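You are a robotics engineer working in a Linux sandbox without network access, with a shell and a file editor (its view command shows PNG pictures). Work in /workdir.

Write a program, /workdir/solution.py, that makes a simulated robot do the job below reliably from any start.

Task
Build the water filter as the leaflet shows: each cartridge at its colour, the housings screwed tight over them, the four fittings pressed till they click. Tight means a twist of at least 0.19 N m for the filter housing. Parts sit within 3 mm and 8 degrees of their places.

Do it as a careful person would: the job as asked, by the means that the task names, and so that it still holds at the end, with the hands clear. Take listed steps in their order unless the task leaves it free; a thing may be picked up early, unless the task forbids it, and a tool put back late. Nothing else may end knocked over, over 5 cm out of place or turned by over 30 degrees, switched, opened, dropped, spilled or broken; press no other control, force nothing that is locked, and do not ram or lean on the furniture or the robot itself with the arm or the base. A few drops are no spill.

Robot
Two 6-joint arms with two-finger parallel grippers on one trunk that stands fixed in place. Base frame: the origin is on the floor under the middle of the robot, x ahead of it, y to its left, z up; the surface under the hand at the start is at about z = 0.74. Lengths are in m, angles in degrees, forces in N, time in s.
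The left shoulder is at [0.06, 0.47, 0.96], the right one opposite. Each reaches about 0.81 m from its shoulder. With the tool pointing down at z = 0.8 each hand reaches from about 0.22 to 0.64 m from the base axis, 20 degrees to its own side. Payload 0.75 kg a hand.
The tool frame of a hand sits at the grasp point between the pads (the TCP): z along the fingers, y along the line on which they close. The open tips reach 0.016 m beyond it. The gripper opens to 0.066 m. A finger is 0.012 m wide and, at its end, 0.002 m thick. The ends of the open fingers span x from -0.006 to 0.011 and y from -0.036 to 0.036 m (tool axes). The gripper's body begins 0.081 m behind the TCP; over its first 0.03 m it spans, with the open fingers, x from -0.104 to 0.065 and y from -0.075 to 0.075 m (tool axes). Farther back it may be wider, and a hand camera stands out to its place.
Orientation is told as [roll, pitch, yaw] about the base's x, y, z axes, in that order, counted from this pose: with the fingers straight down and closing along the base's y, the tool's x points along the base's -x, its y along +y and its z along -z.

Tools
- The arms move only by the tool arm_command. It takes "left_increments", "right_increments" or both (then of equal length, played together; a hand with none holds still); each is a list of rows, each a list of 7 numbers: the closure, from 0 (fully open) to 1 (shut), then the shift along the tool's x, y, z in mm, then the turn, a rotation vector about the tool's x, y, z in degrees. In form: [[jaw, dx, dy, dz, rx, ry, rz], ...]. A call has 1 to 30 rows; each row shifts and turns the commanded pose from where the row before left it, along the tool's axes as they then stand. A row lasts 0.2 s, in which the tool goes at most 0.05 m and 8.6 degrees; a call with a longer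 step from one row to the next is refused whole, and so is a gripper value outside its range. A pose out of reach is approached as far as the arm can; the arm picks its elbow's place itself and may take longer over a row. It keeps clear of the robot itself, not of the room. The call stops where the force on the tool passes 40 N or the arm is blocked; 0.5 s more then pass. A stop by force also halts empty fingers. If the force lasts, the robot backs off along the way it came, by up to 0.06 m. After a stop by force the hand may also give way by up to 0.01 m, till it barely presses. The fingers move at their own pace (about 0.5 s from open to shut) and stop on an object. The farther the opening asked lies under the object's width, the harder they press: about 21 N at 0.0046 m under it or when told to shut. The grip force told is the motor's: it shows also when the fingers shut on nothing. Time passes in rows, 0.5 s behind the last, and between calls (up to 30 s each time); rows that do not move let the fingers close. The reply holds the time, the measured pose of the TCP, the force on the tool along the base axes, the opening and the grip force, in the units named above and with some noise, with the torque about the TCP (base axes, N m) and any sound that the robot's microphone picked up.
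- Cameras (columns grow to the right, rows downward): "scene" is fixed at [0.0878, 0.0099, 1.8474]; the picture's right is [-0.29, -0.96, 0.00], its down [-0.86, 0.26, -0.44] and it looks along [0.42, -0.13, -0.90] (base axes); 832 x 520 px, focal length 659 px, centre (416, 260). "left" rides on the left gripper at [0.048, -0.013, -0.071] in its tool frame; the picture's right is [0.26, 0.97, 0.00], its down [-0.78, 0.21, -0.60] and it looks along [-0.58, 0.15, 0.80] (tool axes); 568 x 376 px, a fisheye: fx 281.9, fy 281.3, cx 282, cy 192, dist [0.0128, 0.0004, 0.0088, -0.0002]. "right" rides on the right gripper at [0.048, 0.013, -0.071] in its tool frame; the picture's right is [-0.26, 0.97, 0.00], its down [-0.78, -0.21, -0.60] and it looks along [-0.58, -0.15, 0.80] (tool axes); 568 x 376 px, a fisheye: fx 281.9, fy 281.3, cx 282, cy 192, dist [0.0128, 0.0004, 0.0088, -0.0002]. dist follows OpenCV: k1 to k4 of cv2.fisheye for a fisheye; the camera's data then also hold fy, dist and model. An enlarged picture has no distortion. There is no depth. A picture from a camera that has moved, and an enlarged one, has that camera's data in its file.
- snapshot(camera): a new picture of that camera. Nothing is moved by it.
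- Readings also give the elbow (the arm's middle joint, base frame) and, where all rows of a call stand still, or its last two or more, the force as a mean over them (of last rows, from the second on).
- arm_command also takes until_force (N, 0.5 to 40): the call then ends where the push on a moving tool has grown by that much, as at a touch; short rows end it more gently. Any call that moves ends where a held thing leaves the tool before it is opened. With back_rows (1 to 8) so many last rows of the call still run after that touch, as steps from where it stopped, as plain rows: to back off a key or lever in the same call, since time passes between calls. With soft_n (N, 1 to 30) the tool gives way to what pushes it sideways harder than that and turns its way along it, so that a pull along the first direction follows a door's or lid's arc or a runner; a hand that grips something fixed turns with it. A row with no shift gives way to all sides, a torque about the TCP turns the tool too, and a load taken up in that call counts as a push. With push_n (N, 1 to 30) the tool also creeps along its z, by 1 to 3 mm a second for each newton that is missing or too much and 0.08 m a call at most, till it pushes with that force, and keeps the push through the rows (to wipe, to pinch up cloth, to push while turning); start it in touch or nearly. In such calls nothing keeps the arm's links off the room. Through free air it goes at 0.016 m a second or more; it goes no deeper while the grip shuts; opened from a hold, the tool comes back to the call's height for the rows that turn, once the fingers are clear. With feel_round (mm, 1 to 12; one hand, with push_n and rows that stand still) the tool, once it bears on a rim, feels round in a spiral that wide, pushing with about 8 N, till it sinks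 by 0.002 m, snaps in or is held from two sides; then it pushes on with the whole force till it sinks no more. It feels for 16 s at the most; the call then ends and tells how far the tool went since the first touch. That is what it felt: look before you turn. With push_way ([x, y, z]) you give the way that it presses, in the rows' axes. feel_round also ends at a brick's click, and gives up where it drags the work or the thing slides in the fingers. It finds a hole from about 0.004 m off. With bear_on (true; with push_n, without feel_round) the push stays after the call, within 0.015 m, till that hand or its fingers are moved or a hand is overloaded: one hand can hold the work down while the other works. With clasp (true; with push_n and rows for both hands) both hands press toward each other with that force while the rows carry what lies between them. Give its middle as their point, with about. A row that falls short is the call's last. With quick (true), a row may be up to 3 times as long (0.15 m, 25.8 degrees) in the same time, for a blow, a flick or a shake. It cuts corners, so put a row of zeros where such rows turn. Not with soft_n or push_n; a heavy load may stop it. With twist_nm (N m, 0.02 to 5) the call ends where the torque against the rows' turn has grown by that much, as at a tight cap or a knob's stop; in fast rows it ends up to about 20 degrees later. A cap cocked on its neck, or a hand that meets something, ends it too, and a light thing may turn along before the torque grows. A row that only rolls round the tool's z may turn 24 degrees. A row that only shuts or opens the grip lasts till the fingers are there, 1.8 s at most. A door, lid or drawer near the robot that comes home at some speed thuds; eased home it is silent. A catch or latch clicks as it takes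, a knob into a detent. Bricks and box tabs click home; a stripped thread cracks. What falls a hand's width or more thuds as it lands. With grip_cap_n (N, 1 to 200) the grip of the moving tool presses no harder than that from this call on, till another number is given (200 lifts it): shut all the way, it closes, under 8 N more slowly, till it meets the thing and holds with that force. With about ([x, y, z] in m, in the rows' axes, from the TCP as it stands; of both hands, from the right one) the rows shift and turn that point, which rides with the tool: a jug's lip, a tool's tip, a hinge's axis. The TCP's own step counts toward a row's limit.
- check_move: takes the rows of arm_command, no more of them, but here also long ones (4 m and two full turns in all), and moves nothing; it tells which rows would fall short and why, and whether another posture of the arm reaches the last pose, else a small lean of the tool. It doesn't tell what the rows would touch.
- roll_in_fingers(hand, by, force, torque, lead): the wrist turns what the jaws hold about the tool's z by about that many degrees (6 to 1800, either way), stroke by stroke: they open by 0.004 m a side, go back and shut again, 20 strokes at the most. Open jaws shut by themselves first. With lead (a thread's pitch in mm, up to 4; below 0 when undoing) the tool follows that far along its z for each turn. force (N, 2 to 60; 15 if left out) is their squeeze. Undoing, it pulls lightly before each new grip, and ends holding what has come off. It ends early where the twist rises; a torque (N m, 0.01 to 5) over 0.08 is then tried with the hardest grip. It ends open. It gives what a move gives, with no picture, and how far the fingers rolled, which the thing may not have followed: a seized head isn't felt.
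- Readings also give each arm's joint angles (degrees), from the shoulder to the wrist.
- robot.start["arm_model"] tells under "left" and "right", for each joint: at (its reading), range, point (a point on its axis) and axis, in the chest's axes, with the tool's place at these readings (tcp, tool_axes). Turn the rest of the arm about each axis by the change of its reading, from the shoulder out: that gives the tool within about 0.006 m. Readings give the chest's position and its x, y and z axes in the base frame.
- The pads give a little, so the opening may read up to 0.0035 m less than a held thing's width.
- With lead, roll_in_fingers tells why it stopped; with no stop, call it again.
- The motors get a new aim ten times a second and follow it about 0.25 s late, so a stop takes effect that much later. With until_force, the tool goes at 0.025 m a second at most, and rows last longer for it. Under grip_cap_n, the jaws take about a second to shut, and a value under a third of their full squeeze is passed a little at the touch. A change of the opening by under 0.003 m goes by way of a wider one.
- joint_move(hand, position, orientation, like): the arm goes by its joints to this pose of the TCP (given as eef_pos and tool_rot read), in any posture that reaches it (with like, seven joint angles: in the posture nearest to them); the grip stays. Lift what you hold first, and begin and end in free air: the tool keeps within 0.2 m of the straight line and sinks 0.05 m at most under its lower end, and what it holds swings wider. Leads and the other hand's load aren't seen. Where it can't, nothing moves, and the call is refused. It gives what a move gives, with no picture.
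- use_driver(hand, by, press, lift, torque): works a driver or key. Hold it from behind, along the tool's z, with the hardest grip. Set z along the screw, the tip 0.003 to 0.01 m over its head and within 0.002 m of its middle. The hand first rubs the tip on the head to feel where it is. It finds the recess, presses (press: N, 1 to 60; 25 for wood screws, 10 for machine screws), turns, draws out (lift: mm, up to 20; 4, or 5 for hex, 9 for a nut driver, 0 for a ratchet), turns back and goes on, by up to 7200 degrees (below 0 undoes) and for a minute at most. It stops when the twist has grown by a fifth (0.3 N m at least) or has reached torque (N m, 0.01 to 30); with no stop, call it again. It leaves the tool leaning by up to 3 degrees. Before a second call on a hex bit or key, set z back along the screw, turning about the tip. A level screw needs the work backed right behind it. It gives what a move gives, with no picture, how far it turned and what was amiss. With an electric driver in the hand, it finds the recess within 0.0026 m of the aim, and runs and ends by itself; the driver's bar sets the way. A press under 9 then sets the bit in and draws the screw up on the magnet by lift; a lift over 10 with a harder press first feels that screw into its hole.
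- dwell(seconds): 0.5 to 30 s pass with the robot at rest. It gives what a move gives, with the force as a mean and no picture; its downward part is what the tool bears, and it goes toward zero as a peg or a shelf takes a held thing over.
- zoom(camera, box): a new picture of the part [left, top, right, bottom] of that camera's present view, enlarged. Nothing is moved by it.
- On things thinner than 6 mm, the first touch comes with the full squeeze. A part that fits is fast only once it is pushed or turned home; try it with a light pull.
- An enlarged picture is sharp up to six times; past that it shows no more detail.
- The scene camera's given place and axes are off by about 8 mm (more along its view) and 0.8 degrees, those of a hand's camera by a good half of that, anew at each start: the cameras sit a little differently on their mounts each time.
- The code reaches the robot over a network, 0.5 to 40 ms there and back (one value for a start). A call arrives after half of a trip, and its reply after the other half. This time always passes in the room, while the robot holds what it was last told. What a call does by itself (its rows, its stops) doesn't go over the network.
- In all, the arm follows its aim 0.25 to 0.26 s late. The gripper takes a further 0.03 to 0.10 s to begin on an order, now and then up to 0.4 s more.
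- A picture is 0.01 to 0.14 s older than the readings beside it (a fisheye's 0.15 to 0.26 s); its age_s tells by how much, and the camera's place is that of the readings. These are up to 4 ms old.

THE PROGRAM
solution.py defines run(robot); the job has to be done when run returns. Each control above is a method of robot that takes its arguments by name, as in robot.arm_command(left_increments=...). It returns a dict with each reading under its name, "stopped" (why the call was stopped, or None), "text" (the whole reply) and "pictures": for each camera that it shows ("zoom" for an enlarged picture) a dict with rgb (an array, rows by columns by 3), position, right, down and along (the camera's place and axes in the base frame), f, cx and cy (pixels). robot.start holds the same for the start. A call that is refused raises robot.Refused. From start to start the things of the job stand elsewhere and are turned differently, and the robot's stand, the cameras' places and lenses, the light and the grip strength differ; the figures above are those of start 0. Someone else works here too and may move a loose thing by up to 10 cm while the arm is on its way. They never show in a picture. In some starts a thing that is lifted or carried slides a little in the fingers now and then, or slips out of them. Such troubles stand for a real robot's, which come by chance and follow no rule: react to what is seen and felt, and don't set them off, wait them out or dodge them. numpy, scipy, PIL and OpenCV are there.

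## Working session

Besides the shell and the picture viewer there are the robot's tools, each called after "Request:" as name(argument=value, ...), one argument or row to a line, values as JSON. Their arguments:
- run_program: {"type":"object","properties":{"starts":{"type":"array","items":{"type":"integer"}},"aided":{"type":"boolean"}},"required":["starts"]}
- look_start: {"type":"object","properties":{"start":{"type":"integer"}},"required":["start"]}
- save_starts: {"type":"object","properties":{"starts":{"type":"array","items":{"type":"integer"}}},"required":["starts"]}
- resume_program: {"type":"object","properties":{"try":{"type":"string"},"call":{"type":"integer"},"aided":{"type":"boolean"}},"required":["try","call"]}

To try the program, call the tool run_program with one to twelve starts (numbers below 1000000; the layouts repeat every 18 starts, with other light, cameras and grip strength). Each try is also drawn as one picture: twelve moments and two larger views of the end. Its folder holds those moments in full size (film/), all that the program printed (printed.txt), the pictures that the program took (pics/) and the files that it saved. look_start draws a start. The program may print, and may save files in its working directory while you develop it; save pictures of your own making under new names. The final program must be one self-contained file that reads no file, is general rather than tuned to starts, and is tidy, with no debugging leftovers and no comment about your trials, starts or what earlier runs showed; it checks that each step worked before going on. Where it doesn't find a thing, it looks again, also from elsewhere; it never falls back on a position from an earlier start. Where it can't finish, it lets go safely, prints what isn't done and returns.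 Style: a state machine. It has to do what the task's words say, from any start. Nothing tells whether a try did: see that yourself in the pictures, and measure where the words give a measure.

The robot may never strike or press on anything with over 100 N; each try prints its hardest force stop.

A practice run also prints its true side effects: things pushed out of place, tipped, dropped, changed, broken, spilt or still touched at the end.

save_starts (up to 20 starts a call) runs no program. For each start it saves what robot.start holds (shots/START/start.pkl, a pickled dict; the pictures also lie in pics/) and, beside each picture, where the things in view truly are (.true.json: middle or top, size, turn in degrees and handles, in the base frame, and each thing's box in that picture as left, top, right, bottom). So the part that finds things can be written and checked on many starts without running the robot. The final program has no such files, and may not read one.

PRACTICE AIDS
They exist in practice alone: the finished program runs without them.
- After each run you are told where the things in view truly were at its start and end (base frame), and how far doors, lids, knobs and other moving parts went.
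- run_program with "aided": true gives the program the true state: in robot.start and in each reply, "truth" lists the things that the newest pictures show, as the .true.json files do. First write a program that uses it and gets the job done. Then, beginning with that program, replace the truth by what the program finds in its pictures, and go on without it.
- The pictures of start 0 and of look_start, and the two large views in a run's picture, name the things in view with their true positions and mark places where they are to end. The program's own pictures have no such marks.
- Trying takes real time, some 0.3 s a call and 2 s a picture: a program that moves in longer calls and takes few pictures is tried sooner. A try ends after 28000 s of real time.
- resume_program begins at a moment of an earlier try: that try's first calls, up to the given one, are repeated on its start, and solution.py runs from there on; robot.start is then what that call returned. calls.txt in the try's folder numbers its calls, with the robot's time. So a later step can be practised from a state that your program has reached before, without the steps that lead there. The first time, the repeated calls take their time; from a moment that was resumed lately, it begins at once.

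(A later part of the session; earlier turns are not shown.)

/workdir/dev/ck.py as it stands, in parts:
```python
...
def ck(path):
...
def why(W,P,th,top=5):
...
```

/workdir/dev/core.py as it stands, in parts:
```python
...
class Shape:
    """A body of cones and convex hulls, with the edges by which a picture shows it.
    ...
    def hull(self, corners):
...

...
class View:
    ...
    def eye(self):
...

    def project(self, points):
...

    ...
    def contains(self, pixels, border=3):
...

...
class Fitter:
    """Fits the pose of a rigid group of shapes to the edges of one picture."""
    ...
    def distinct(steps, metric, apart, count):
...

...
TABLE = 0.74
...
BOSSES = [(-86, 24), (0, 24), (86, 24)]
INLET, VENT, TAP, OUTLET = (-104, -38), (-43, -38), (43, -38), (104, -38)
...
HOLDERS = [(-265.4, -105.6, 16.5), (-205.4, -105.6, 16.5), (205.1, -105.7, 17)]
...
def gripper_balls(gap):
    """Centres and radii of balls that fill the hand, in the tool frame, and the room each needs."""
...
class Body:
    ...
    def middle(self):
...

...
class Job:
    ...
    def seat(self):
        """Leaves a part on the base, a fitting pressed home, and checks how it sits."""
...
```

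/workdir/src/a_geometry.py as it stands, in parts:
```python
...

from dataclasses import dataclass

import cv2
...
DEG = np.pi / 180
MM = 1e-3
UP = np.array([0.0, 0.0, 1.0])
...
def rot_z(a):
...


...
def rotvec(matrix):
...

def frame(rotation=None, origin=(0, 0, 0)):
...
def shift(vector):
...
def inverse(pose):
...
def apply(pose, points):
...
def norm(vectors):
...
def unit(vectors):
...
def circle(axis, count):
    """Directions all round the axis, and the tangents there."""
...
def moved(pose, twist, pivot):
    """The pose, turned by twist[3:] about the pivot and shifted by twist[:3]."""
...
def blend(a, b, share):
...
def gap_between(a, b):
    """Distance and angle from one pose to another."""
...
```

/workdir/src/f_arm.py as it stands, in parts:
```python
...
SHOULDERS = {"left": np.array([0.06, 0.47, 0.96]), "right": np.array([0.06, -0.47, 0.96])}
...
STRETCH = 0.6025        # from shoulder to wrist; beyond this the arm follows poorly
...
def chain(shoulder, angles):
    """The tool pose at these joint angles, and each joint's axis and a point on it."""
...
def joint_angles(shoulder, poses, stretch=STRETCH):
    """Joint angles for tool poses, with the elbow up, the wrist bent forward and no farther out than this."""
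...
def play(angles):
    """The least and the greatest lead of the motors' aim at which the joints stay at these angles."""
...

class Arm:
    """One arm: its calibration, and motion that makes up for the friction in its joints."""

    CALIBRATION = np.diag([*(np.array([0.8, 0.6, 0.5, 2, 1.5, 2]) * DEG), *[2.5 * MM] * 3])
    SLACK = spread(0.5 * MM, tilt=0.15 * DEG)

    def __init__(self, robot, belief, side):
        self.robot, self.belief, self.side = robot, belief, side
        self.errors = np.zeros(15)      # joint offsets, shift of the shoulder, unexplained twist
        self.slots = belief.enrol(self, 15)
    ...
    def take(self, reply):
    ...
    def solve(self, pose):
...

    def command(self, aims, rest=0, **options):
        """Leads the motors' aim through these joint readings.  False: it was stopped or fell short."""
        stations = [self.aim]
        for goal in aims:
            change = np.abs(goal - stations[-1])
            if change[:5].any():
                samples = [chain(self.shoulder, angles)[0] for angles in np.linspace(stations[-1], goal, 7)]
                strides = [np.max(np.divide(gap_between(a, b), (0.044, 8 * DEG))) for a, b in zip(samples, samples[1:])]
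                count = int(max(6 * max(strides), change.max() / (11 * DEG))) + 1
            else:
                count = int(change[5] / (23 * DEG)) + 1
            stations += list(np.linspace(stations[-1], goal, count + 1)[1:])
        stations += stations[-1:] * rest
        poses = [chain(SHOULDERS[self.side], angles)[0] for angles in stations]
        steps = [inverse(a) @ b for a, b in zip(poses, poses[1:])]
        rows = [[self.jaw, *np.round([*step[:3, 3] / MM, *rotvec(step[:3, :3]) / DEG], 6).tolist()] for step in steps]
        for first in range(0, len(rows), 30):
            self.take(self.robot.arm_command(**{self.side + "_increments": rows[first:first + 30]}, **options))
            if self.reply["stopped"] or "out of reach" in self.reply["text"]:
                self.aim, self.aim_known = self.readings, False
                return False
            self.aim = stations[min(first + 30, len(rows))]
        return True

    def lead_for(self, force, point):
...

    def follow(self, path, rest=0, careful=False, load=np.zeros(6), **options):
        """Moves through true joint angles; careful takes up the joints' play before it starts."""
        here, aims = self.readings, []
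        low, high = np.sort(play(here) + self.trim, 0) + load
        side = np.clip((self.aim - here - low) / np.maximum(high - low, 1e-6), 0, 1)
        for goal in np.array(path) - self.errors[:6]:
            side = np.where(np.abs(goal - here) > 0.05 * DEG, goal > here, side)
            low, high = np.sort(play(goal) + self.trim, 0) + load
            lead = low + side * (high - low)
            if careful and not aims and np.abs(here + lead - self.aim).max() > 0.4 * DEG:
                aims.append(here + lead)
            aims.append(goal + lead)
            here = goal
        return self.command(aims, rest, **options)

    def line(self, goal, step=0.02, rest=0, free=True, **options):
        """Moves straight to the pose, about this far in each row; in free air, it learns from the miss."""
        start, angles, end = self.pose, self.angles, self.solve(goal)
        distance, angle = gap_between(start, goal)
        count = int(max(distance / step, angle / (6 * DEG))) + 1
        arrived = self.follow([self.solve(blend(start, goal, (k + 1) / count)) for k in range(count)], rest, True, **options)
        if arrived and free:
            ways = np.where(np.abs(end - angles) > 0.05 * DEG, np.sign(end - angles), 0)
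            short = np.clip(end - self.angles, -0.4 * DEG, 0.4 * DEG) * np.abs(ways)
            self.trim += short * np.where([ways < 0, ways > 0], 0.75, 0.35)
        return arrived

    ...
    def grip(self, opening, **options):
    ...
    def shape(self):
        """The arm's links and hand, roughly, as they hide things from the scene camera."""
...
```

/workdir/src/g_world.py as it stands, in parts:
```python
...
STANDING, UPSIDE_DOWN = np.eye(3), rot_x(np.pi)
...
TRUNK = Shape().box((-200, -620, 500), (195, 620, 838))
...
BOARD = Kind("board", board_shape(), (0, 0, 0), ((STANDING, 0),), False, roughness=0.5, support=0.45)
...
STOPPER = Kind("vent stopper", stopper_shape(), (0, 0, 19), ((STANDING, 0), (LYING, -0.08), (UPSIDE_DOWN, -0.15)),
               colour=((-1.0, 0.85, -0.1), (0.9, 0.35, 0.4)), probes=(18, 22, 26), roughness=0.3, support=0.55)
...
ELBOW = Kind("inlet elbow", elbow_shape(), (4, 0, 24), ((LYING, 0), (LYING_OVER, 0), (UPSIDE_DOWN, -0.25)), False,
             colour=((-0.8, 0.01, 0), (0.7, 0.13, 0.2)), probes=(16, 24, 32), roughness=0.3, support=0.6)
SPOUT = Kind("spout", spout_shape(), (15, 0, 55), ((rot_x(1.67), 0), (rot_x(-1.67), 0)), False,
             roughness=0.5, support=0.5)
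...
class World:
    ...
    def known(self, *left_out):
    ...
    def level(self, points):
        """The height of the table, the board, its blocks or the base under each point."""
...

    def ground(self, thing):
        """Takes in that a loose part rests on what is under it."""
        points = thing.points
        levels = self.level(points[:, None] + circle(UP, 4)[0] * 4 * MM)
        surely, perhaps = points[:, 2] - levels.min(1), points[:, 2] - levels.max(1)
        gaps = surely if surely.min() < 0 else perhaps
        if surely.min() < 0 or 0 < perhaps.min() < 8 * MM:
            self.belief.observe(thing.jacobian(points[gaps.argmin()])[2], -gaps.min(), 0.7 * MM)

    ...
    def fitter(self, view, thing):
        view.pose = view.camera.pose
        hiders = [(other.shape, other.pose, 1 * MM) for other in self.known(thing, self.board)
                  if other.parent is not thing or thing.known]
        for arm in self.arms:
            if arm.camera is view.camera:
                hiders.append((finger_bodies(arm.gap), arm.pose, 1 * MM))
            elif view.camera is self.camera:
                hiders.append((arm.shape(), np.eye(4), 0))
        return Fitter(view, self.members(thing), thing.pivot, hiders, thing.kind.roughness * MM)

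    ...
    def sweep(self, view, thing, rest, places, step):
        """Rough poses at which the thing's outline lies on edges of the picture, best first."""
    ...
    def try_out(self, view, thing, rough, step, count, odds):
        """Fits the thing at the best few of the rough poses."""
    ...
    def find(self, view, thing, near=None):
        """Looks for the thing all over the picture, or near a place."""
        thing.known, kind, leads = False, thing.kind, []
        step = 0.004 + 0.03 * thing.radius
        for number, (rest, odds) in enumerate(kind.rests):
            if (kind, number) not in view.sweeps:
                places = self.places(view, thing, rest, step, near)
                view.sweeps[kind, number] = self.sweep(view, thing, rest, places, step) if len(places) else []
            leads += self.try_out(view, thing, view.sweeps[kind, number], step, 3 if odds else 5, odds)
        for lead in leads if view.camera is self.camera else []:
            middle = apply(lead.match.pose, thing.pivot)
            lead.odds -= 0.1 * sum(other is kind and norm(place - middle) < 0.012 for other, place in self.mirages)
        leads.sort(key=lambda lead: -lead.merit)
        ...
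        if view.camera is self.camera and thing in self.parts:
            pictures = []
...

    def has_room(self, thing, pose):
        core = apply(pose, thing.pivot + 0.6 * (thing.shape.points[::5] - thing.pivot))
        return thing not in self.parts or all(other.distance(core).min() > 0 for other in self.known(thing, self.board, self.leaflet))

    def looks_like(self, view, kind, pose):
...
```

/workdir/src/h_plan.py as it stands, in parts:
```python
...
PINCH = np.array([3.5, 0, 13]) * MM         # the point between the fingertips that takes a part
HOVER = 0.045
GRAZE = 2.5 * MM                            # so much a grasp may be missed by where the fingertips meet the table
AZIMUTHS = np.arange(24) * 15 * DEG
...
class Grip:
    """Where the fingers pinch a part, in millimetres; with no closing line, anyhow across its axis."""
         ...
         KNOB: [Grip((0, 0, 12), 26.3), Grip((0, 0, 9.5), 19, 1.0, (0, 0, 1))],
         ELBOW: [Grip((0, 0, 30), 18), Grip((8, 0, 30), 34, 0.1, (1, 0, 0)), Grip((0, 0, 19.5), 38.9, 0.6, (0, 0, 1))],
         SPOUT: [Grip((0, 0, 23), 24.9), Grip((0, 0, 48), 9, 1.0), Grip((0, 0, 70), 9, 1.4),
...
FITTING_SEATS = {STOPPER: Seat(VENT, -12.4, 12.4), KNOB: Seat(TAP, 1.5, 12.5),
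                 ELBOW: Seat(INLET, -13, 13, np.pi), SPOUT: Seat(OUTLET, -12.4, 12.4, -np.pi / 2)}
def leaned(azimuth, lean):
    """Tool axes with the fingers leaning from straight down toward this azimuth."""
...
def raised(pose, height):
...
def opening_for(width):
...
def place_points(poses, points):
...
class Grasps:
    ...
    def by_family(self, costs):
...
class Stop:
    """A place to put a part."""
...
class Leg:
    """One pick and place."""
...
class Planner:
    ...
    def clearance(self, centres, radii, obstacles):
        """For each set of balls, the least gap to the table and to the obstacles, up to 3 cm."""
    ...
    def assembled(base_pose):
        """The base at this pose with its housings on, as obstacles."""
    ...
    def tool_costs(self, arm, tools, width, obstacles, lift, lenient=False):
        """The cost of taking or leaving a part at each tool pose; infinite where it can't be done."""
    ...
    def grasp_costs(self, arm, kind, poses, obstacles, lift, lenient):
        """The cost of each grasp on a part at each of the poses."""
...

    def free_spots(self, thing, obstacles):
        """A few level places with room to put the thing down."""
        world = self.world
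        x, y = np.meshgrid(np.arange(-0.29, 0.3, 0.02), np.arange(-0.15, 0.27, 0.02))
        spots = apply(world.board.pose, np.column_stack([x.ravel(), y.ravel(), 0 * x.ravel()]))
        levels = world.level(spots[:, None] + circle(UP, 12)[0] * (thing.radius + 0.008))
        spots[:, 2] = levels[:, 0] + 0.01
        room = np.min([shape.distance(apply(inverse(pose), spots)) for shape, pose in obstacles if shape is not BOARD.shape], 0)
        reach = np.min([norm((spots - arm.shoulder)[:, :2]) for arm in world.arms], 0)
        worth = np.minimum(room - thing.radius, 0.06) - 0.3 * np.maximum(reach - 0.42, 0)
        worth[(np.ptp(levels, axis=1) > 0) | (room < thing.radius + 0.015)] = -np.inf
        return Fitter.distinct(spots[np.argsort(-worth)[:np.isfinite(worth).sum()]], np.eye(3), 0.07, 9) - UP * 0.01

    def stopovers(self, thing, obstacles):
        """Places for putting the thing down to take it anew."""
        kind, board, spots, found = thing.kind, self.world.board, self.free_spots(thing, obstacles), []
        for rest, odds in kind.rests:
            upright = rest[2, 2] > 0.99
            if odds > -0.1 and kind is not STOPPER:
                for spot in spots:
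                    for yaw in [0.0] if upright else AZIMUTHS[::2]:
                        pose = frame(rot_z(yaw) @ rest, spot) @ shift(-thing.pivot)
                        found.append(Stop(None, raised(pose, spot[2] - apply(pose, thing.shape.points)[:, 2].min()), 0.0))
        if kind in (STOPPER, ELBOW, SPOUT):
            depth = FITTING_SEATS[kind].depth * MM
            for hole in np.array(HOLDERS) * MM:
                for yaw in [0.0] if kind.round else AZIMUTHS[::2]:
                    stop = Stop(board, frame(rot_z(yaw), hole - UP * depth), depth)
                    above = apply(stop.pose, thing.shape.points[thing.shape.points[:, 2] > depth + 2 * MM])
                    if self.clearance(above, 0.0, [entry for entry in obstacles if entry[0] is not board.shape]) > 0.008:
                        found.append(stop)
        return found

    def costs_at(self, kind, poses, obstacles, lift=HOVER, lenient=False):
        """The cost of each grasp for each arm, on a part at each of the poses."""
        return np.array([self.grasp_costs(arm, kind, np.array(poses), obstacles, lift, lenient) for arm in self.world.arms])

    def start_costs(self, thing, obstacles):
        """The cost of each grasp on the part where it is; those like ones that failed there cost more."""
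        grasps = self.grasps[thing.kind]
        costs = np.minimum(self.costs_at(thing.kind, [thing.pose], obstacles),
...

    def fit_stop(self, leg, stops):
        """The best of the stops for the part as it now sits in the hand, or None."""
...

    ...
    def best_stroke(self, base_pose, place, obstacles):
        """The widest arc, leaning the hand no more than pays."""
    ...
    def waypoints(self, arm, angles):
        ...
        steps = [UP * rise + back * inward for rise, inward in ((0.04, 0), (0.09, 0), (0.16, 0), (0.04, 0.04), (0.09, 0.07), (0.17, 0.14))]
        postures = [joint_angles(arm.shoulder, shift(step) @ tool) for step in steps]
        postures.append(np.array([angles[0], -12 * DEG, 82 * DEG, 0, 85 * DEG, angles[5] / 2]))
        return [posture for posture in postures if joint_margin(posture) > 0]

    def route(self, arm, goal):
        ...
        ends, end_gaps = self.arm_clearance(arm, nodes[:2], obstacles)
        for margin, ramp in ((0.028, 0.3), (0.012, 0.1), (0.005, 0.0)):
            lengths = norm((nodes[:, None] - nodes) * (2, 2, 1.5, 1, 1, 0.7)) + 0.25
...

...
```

```bash
cd /workdir; cp -r src /workdir/dev/src_020
python3 - <<'E'
def edit(p,*pairs):
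    s=open(p).read()
    for a,b in pairs:
        assert s.count(a)==1,(p,a,s.count(a))
        s=s.replace(a,b)
    open(p,'w').write(s)
edit('src/a_geometry.py',("from dataclasses import dataclass\n","from contextlib import contextmanager\nfrom dataclasses import dataclass\n"))
# ---- arm
edit('src/f_arm.py',
('''    def command(self, aims, rest=0, **options):
        """Leads the motors' aim through these joint readings.  False: it was stopped or fell short."""
        stations = [self.aim]''','''    def stations(self, aims):
        """The motors' aim now and after each row, on a way through these joint readings."""
        stations = [self.aim]'''),
('''        stations += stations[-1:] * rest
        poses = [chain(SHOULDERS[self.side], angles)[0] for angles in stations]
        steps = [inverse(a) @ b for a, b in zip(poses, poses[1:])]
        rows = [[self.jaw, *np.round([*step[:3, 3] / MM, *rotvec(step[:3, :3]) / DEG], 6).tolist()] for step in steps]
        for first in range(0, len(rows), 30):
            self.take(self.robot.arm_command(**{self.side + "_increments": rows[first:first + 30]}, **options))
            if self.reply["stopped"] or "out of reach" in self.reply["text"]:
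                self.aim, self.aim_known = self.readings, False
                return False
            self.aim = stations[min(first + 30, len(rows))]
        return True
''','''        return stations

    def rows(self, stations):
        poses = [chain(SHOULDERS[self.side], angles)[0] for angles in stations]
        steps = [inverse(a) @ b for a, b in zip(poses, poses[1:])]
        return [[self.jaw, *np.round([*step[:3, 3] / MM, *rotvec(step[:3, :3]) / DEG], 6).tolist()] for step in steps]

    def command(self, aims, rest=0, **options):
        return drive({self: aims}, rest, **options)
'''),
('''    def follow(self, path, rest=0, careful=False, load=np.zeros(6), **options):
        """Moves through true joint angles; careful takes up the joints' play before it starts."""
        here, aims = self.readings, []
        low, high = np.sort(play(here) + self.trim, 0) + load
''','''    def aims(self, path, careful=False):
        """The aims that take the joints through these true angles; careful first takes up their play."""
        here, aims = self.readings, []
        low, high = np.sort(play(here) + self.trim, 0)
'''),
("np.sort(play(goal) + self.trim, 0) + load","np.sort(play(goal) + self.trim, 0)"),
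('''            here = goal
        return self.command(aims, rest, **options)
''','''            here = goal
        return aims

    def follow(self, path, rest=0, careful=False, **options):
        return self.command(self.aims(path, careful), rest, **options)

    def straight(self, goal, count):
        start = self.pose
        return [self.solve(blend(start, goal, (k + 1) / count)) for k in range(count)]
'''),
('''        start, angles, end = self.pose, self.angles, self.solve(goal)
        distance, angle = gap_between(start, goal)
        count = int(max(distance / step, angle / (6 * DEG))) + 1
        arrived = self.follow([self.solve(blend(start, goal, (k + 1) / count)) for k in range(count)], rest, True, **options)
''','''        angles, end = self.angles, self.solve(goal)
        distance, angle = gap_between(self.pose, goal)
        arrived = self.follow(self.straight(goal, int(max(distance / step, angle / (6 * DEG))) + 1), rest, True, **options)
'''),
('''class Arm:
    """One arm''','''def drive(aims, rest=0, **options):
    """Leads each arm's motors through its aims, all together.  False: they were stopped or fell short."""
    stations = {arm: arm.stations(way) for arm, way in aims.items()}
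    count = max(map(len, stations.values())) - 1 + rest
    stations = {arm: way + way[-1:] * (count + 1 - len(way)) for arm, way in stations.items()}
    for first in range(0, count, 30):
        pieces = {arm: way[first:first + 31] for arm, way in stations.items()}
        rows = {arm.side + "_increments": arm.rows(piece) for arm, piece in pieces.items()}
        reply = next(iter(aims)).robot.arm_command(**rows, **options)
        arrived = not reply["stopped"] and "out of reach" not in reply["text"]
        for arm, piece in pieces.items():
            arm.take(reply)
            arm.aim, arm.aim_known = (piece[-1], arm.aim_known) if arrived else (arm.readings, False)
        if not arrived:
            return False
    return True


class Arm:
    """One arm'''))
# ---- world
edit('src/g_world.py',
('''    def ground(self, thing):
        """Takes in that a loose part rests on what is under it."""
        points = thing.points
''','''    def sockets(self, kind):
        """Where the foot of such a part is when it stands in a hole of the board's blocks or of the base."""
        if kind not in (STOPPER, ELBOW, SPOUT):
            return np.zeros((0, 3))
        holes = np.array([(*place, 0) for place in (INLET, VENT, OUTLET)])
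        return np.vstack([apply(self.board.pose, np.array(HOLDERS) * MM), apply(self.base.pose, holes * MM)]) - UP * 12 * MM

    def riders(self):
        """The board and what rests on it."""
        loose = [thing for thing in self.known(self.board, self.leaflet) if thing.parent is None]
        return [self.board] + [thing for thing in loose if self.level(thing.middle[None])[0] > TABLE]

    @contextmanager
    def supposing(self, move):
        """Within this, the board and what rests on it are taken to be shifted by so much."""
        places = [(thing, thing.local) for thing in self.riders()]
        for thing, place in places:
            thing.local = shift(move) @ place
        try:
            yield
        finally:
            for thing, place in places:
                thing.local = place

    def ground(self, thing):
        """Takes in that a loose part rests on what is under it."""
        if thing.pose[2, 2] > 0.9 and np.any(norm((self.sockets(thing.kind) - thing.pose[:3, 3]) * (1, 1, 0.4)) < 6 * MM):
            return
        points = thing.points
'''),
('''        hiders = [(other.shape, other.pose, 1 * MM) for other in self.known(thing, self.board)
                  if other.parent is not thing or thing.known]
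''','''        hiders = [(other.shape, other.pose, -2.5 * MM if other is self.board else 1 * MM) for other in self.known(thing)
                  if (other.parent is not thing or thing.known) and (other is not self.board or thing in self.parts)]
'''),
('''        for lead in leads if view.camera is self.camera else []:
''','''        places = self.sockets(kind) + UP * thing.pivot[2]
        places = places[view.contains(view.project(places))]
        if len(places):
            places = (places[:, None] + circle(UP, 12)[0] * thing.pivot[0]).reshape(-1, 3)
            leads += self.try_out(view, thing, self.sweep(view, thing, STANDING, places, step), step, 2, 0.02)
        for lead in leads if view.camera is self.camera else []:
'''),
('''        core = apply(pose, thing.pivot + 0.6 * (thing.shape.points[::5] - thing.pivot))
''','''        core = apply(pose, thing.pivot + 0.6 * (thing.shape.points[::5] - thing.pivot))
        core = core[core[:, 2] > np.median(core[:, 2]) - 0.004] if thing.radius < 0.03 else core
'''))
# ---- planner
s=open('src/h_plan.py').read()
a=s.index('    def free_spots('); b=s.index('    def fit_stop(')
s=s[:a]+'''    def free_spots(self, thing, obstacles):
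        """A few level places with room to put the thing down: near each arm, and between them."""
        world = self.world
        x, y = np.meshgrid(np.arange(-0.29, 0.3, 0.02), np.arange(-0.15, 0.27, 0.02))
        spots = apply(world.board.pose, np.column_stack([x.ravel(), y.ravel(), 0 * x.ravel()]))
        levels = world.level(spots[:, None] + circle(UP, 12)[0] * (thing.radius + 0.008))
        spots[:, 2] = levels[:, 0] + 0.01
        room = np.min([shape.distance(apply(inverse(pose), spots)) for shape, pose in obstacles if shape is not BOARD.shape], 0)
        good = (np.ptp(levels, axis=1) == 0) & (room > thing.radius + 0.015)
        spots, room = spots[good], np.minimum(room[good] - thing.radius, 0.06) + 0.5 * np.minimum(spots[good, 0] - 0.32, 0)
        reaches = [norm((spots - arm.shoulder)[:, :2]) for arm in world.arms]
        chosen = [Fitter.distinct(spots[np.argsort(weight * np.maximum(reach - 0.42, 0) - room)], np.eye(3), 0.07, count)
                  for reach, weight, count in ((np.maximum(*reaches), 1.0, 3), (np.minimum(*reaches), 0.3, 8))]
        return Fitter.distinct(np.vstack(chosen), np.eye(3), 0.03, 10) - UP * 0.01

    def stopovers(self, thing, obstacles):
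        """Places for putting the thing down to take it anew."""
        kind, board, spots, found = thing.kind, self.world.board, self.free_spots(thing, obstacles), []
        for rest, odds in kind.rests:
            upright = rest[2, 2] > 0.99
            if odds > -0.1 and (upright or not kind.round or thing.pose[2, 2] < 0.7):
                for spot in spots:
                    for yaw in [0.0] if upright else AZIMUTHS[::2]:
                        pose = frame(rot_z(yaw) @ rest, spot) @ shift(-thing.pivot)
                        found.append(Stop(None, raised(pose, spot[2] - apply(pose, thing.shape.points)[:, 2].min()), 0.0))
        if kind in (STOPPER, ELBOW, SPOUT):
            depth = FITTING_SEATS[kind].depth * MM
            found += [Stop(board, frame(rot_z(yaw), hole - UP * depth), depth)
                      for hole in np.array(HOLDERS) * MM for yaw in ([0.0] if kind.round else AZIMUTHS[::2])]
        others = [entry for entry in obstacles if entry[0] is not board.shape]
        gaps = self.clearance(raised_points([stop.pose for stop in found], thing), 0.0, others)
        return [stop for stop, gap in zip(found, gaps) if gap > 0.008]

    def costs_at(self, kind, poses, obstacles, lift=HOVER, lenient=False):
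        """The cost of each grasp for each arm, on a part at each of the poses."""
        return np.array([self.grasp_costs(arm, kind, np.array(poses), obstacles, lift, lenient) for arm in self.world.arms])

    def stop_costs(self, kind, stops, obstacles, lenient):
        costs = self.costs_at(kind, [stop.pose for stop in stops], obstacles)
        if lenient:
            costs = np.minimum(costs, self.costs_at(kind, [raised(stop.pose, GRAZE) for stop in stops], obstacles, 0.025, True) + 3)
        return costs

    def seat_costs(self, kind, seat, obstacles):
        return self.costs_at(kind, [self.world.base.pose @ seat.pose], obstacles, seat.depth * MM + 0.025)

    def start_costs(self, thing, obstacles):
        """The cost of each grasp on the part where it is; those like ones that failed there cost more."""
        grasps = self.grasps[thing.kind]
        costs = self.stop_costs(thing.kind, [Stop(None, thing.pose, 0.0)], obstacles, True)[:, 0]
        for arm, tool in self.barred:
            if norm(tool[:3, 3] - thing.middle) < thing.radius + 0.02:
                alike = np.sum(grasps.poses[:, :3, :3] * (thing.pose[:3, :3].T @ tool[:3, :3]), (1, 2)) > 2.85
                costs[self.world.arms.index(arm), alike] += 1.5
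        return costs

    def costs_onward(self, kind, stops, at_stops, at_seat):
        """The least cost of bringing a part from each of the stops to its seat, by way of others if need be."""
        grasps = self.grasps[kind]
        between, last = grasps.by_family(at_stops), grasps.by_family(at_seat)
        fees = np.array([2.0 + (stop.support is None) * ((stop.local[2, 2] < 0.99) * kind.round + 2 * (kind is STOPPER)) for stop in stops])
        onward = last
        for _ in range(3):
            costs = (between + onward).min((0, 2)) + fees
            onward = np.minimum(last, (between + costs[:, None]).min(1, keepdims=True))
        return costs

    def cheapest_leg(self, thing, starts, stops, at_stops, onward):
        """The leg to one of the stops that costs least, with what is to follow from there; or None."""
        grasps = self.grasps[thing.kind]
        totals = grasps.by_family(starts)[:, None] + grasps.by_family(at_stops) + np.array(onward)[:, None]
        if not np.isfinite(totals.min()):
            return None
        arm, number, family = np.unravel_index(totals.argmin(), totals.shape)
        pick, put = (np.where(grasps.families == family, costs, np.inf).argmin() for costs in (starts[arm], at_stops[arm, number]))
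        stop = stops[number]
        stop.local = stop.local @ grasps.poses[put] @ inverse(grasps.poses[pick])
        return Leg(totals.min(), self.world.arms[arm], thing, grasps.poses[pick], grasps.widths[pick], stop, Stop(None, thing.pose, 0.0))

    def next_leg(self, thing, seat):
        """The first leg of the cheapest way to bring the thing to its seat, or None."""
        obstacles, goal = self.obstacles(thing), Stop(self.world.base, seat.pose, seat.depth * MM)
        starts, at_seat = self.start_costs(thing, obstacles), self.seat_costs(thing.kind, seat, obstacles)
        legs = [self.cheapest_leg(thing, starts, [goal], at_seat, [0.0])]
        if starts.min() < np.inf and at_seat.min() < np.inf and (legs[0] is None or legs[0].cost > 2.5):
            stops = self.stopovers(thing, obstacles)
            if stops:
                at_stops = self.stop_costs(thing.kind, stops, obstacles, starts.min() > 3)
                legs.append(self.cheapest_leg(thing, starts, stops, at_stops, self.costs_onward(thing.kind, stops, at_stops, at_seat)))
        return min(filter(None, legs), key=lambda leg: leg.cost, default=None)

    def in_its_turn(self, thing):
        """The obstacles that there will be when this part's turn comes."""
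        return self.obstacles(thing) + self.assembled(self.world.base.pose)[1:] * (thing.kind in FITTING_SEATS)

    def is_crowded(self, thing, move):
        """Whether a loose part will be hard to take once the board has moved and the housings stand."""
        with self.world.supposing(move):
            if self.world.base.distance(thing.points).min() > 0.12 and thing.points[:, 0].min() > 0.3:
                return False
            later = self.start_costs(thing, self.in_its_turn(thing)).min()
        return later > 2.5 and later > self.start_costs(thing, self.obstacles(thing)).min() + 1

    def leg_aside(self, thing, seat, keep_out, move):
        """A leg that puts the thing clear of these shapes, where it is well placed once the board has moved."""
        world, kind = self.world, thing.kind
        starts = self.start_costs(thing, self.obstacles(thing))
        with world.supposing(move):
            later, base = self.in_its_turn(thing), world.base.pose
            stops = self.stopovers(thing, later + [(shape, shift(move)) for shape in keep_out])
            if move.any():
                stops = [stop for stop in stops if stop.support is None and world.level(stop.pose[None, :3, 3])[0] > TABLE]
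            if not stops:
                return None
            at_seat = self.seat_costs(kind, seat, self.assembled(base)[:None if kind in FITTING_SEATS else 1])
            onward = self.costs_onward(kind, stops, self.stop_costs(kind, stops, later, True), np.minimum(at_seat, 30))
        stops = [Stop(stop.support, shift(-move) @ stop.local, stop.depth) for stop in stops]
        return self.cheapest_leg(thing, starts, stops, self.stop_costs(kind, stops, self.obstacles(thing), True), onward)

'''+s[b:]
s=s.replace('''        gaps = self.clearance(raised_points([stop.pose for stop in found], thing), 0.0, others)
''','''        points = place_points(np.array([stop.pose for stop in found]).reshape(-1, 4, 4), thing.shape.points)
        gaps = self.clearance(np.maximum(points, (-9, -9, TABLE + 0.01)), 0.0, others)
''')
open('src/h_plan.py','w').write(s)
edit('src/h_plan.py',
('''        postures = [joint_angles(arm.shoulder, shift(step) @ tool) for step in steps]
''','''        steps += [-tool[:3, 2] * length for length in (0.04, 0.08)]
        postures = [joint_angles(arm.shoulder, shift(step) @ tool) for step in steps]
'''),
("for margin, ramp in ((0.028, 0.3), (0.012, 0.1), (0.005, 0.0)):","for margin, ramp in ((0.028, 0.3), (0.012, 0.1), (0.005, 0.0), (0.0, -0.1)):"),
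("ELBOW: [Grip((0, 0, 30), 18), Grip((8, 0, 30), 34, 0.1, (1, 0, 0)), ","ELBOW: [Grip((0, 0, 30), 18), Grip((0, 0, 20.5), 18, 0.8), Grip((8, 0, 30), 34, 0.1, (1, 0, 0)),\n                 "),
("if odds > -0.1 and (upright or not kind.round or thing.pose[2, 2] < 0.7):","if odds > -0.1 and (upright or not kind.round or thing.pose[2, 2] < 0.7):"))
open('src/h_slide.py','w').write('''

# -------------------------------------------------------------------------- moving the board

@dataclass
class Hold:
    """One hand's grip on a block of the board."""
    arm: Arm
    grasp: np.ndarray       # the tool's pose in the frame of the board
    width: float


@dataclass
class Slide:
    """Both hands take the board by its blocks and slide it, with all that is on it."""
    move: np.ndarray
    holds: list
    blockers: list          # parts that must be out of the way first
    cost: float


class Mover:
    """Plans slides of the board.  The base is too heavy to carry, but it rides on the board."""

    LONG_BLOCK = [((x, -105.3), 37.5, azimuth) for x in (-274, -255, -235, -216, -197) for azimuth in (0, 180)]
    SQUARE_BLOCK = [((205.2, -105.5), 51, azimuth) for azimuth in (0, 90, 180, 270)]
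    NEAREST = 0.265         # the blocks stay this far ahead, for the hands to clear the trunk

    def __init__(self, world, planner):
        self.world, self.planner = world, planner
        self.hardships = {}

    def hardship(self, move):
        """How hard the job is with the board shifted by so much."""
        base, planner = shift(move) @ self.world.base.pose, self.planner
        key = tuple(base[:2, [0, 3]].round(2).ravel())
        if key not in self.hardships:
            built = planner.assembled(base) + [(TRUNK, np.eye(4))]
            strokes = [planner.best_stroke(base, place, built[:k + 1] + built[k + 2:]) for k, place in enumerate(BOSSES)]
            costs = [np.inf if stroke is None else (stroke.lean > 0) * (130 * DEG / (stroke.first - stroke.last)) ** 2 for stroke in strokes]
            costs += [2 * planner.costs_at(kind, [base @ seat.pose], built, 0.04).min() for kind, seat in FITTING_SEATS.items()]
            self.hardships[key] = np.minimum(costs, 30).sum()
        return self.hardships[key]

    def best_hold(self, arm, grips, move, parts, fees):
        """The hold on a block that costs least, with that cost and the parts that are in its way."""
        world, planner, best = self.world, self.planner, (np.inf, None, [])
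        for place, width, azimuth in grips:
            axes = np.array([leaned(azimuth * DEG, lean * DEG) for lean in (0, -15, 15, -30, 30)])
            grasps = np.array([frame(turn, np.array([*place, 8]) * MM - turn @ PINCH) for turn in axes])
            tools = world.board.pose @ grasps
            costs = planner.tool_costs(arm, tools, width * MM, planner.obstacles(*parts), HOVER)
            with world.supposing(move):
                costs += planner.tool_costs(arm, shift(move) @ tools, width * MM, planner.obstacles(*parts), HOVER, True)
            centres, radii, room = gripper_balls(opening_for(width * MM))
            points = np.concatenate([place_points(raised(tools, lift), centres) for lift in (0, 0.02)], 1)
            met = np.array([np.min(part.distance(points) - np.tile(radii + room, 2), 1) < 3 * MM for part in parts]).reshape(-1, len(axes))
            costs += fees @ met
            k = costs.argmin()
            if costs[k] < best[0]:
                best = costs[k], Hold(arm, grasps[k], width * MM), [part for part, hit in zip(parts, met[:, k]) if hit]
        return best

    def slide(self, move, fixed=()):
        """A slide by so much, or None.  The fixed parts can't be put aside."""
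        world, board = self.world, self.world.board
        parts = [part for part in world.parts if part.known and part.parent is None]
        fees = np.array([1000.0 if part in fixed else 1.0 for part in parts])
        holds = [self.best_hold(arm, grips, move, parts, fees) for arm, grips in zip(world.arms, (self.SQUARE_BLOCK, self.LONG_BLOCK))]
        blockers, cost = holds[0][2] + holds[1][2], 2 + 5 * norm(move) + holds[0][0] + holds[1][0]
        for part, fee in zip(parts, fees):
            local = apply(inverse(board.pose), part.points)
            swept = np.any((np.abs(local[:, 0]) < 0.33) & (local[:, 1] < -0.168) & (local[:, 2] < 0))
            if part not in blockers and (swept or (part not in fixed and self.planner.is_crowded(part, move))):
                blockers, cost = blockers + [part], cost + fee
        return Slide(move, [hold for _, hold, _ in holds], blockers, cost) if cost < 1000 else None

    def nearer(self, fixed):
        """The slide toward the robot that pays best, or None."""
        board = self.world.board.pose
        most = min(apply(board, np.array(HOLDERS) * MM)[:, 0].min() - self.NEAREST, 0.11)
        least, best = self.hardship(np.zeros(3)), None
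        for length in [length for length in (0.03, 0.06, 0.085) if length < most - 0.01] + [most]:
            move = -unit(board[:3, 1] * (1, 1, 0)) * length
            slide = self.slide(move, fixed) if least > 2.5 and length > 0.02 and self.hardship(move) + 2 < least else None
            if slide is not None and slide.cost + self.hardship(move) < least:
                least, best = slide.cost + self.hardship(move), slide
        return best

    def hand_spaces(self, slide):
        """The room that the hands need on the blocks, as shapes."""
        shapes = []
        for hold in slide.holds:
            centres, radii, _ = gripper_balls(opening_for(hold.width))
            balls = apply(self.world.board.pose @ hold.grasp, centres)[:, None] + radii[:, None, None] * np.vstack([np.eye(3), -np.eye(3)])
            shapes.append(Shape().hull(balls.reshape(-1, 3) / MM))
        return shapes
''')
E
```

```text
(no output)
```

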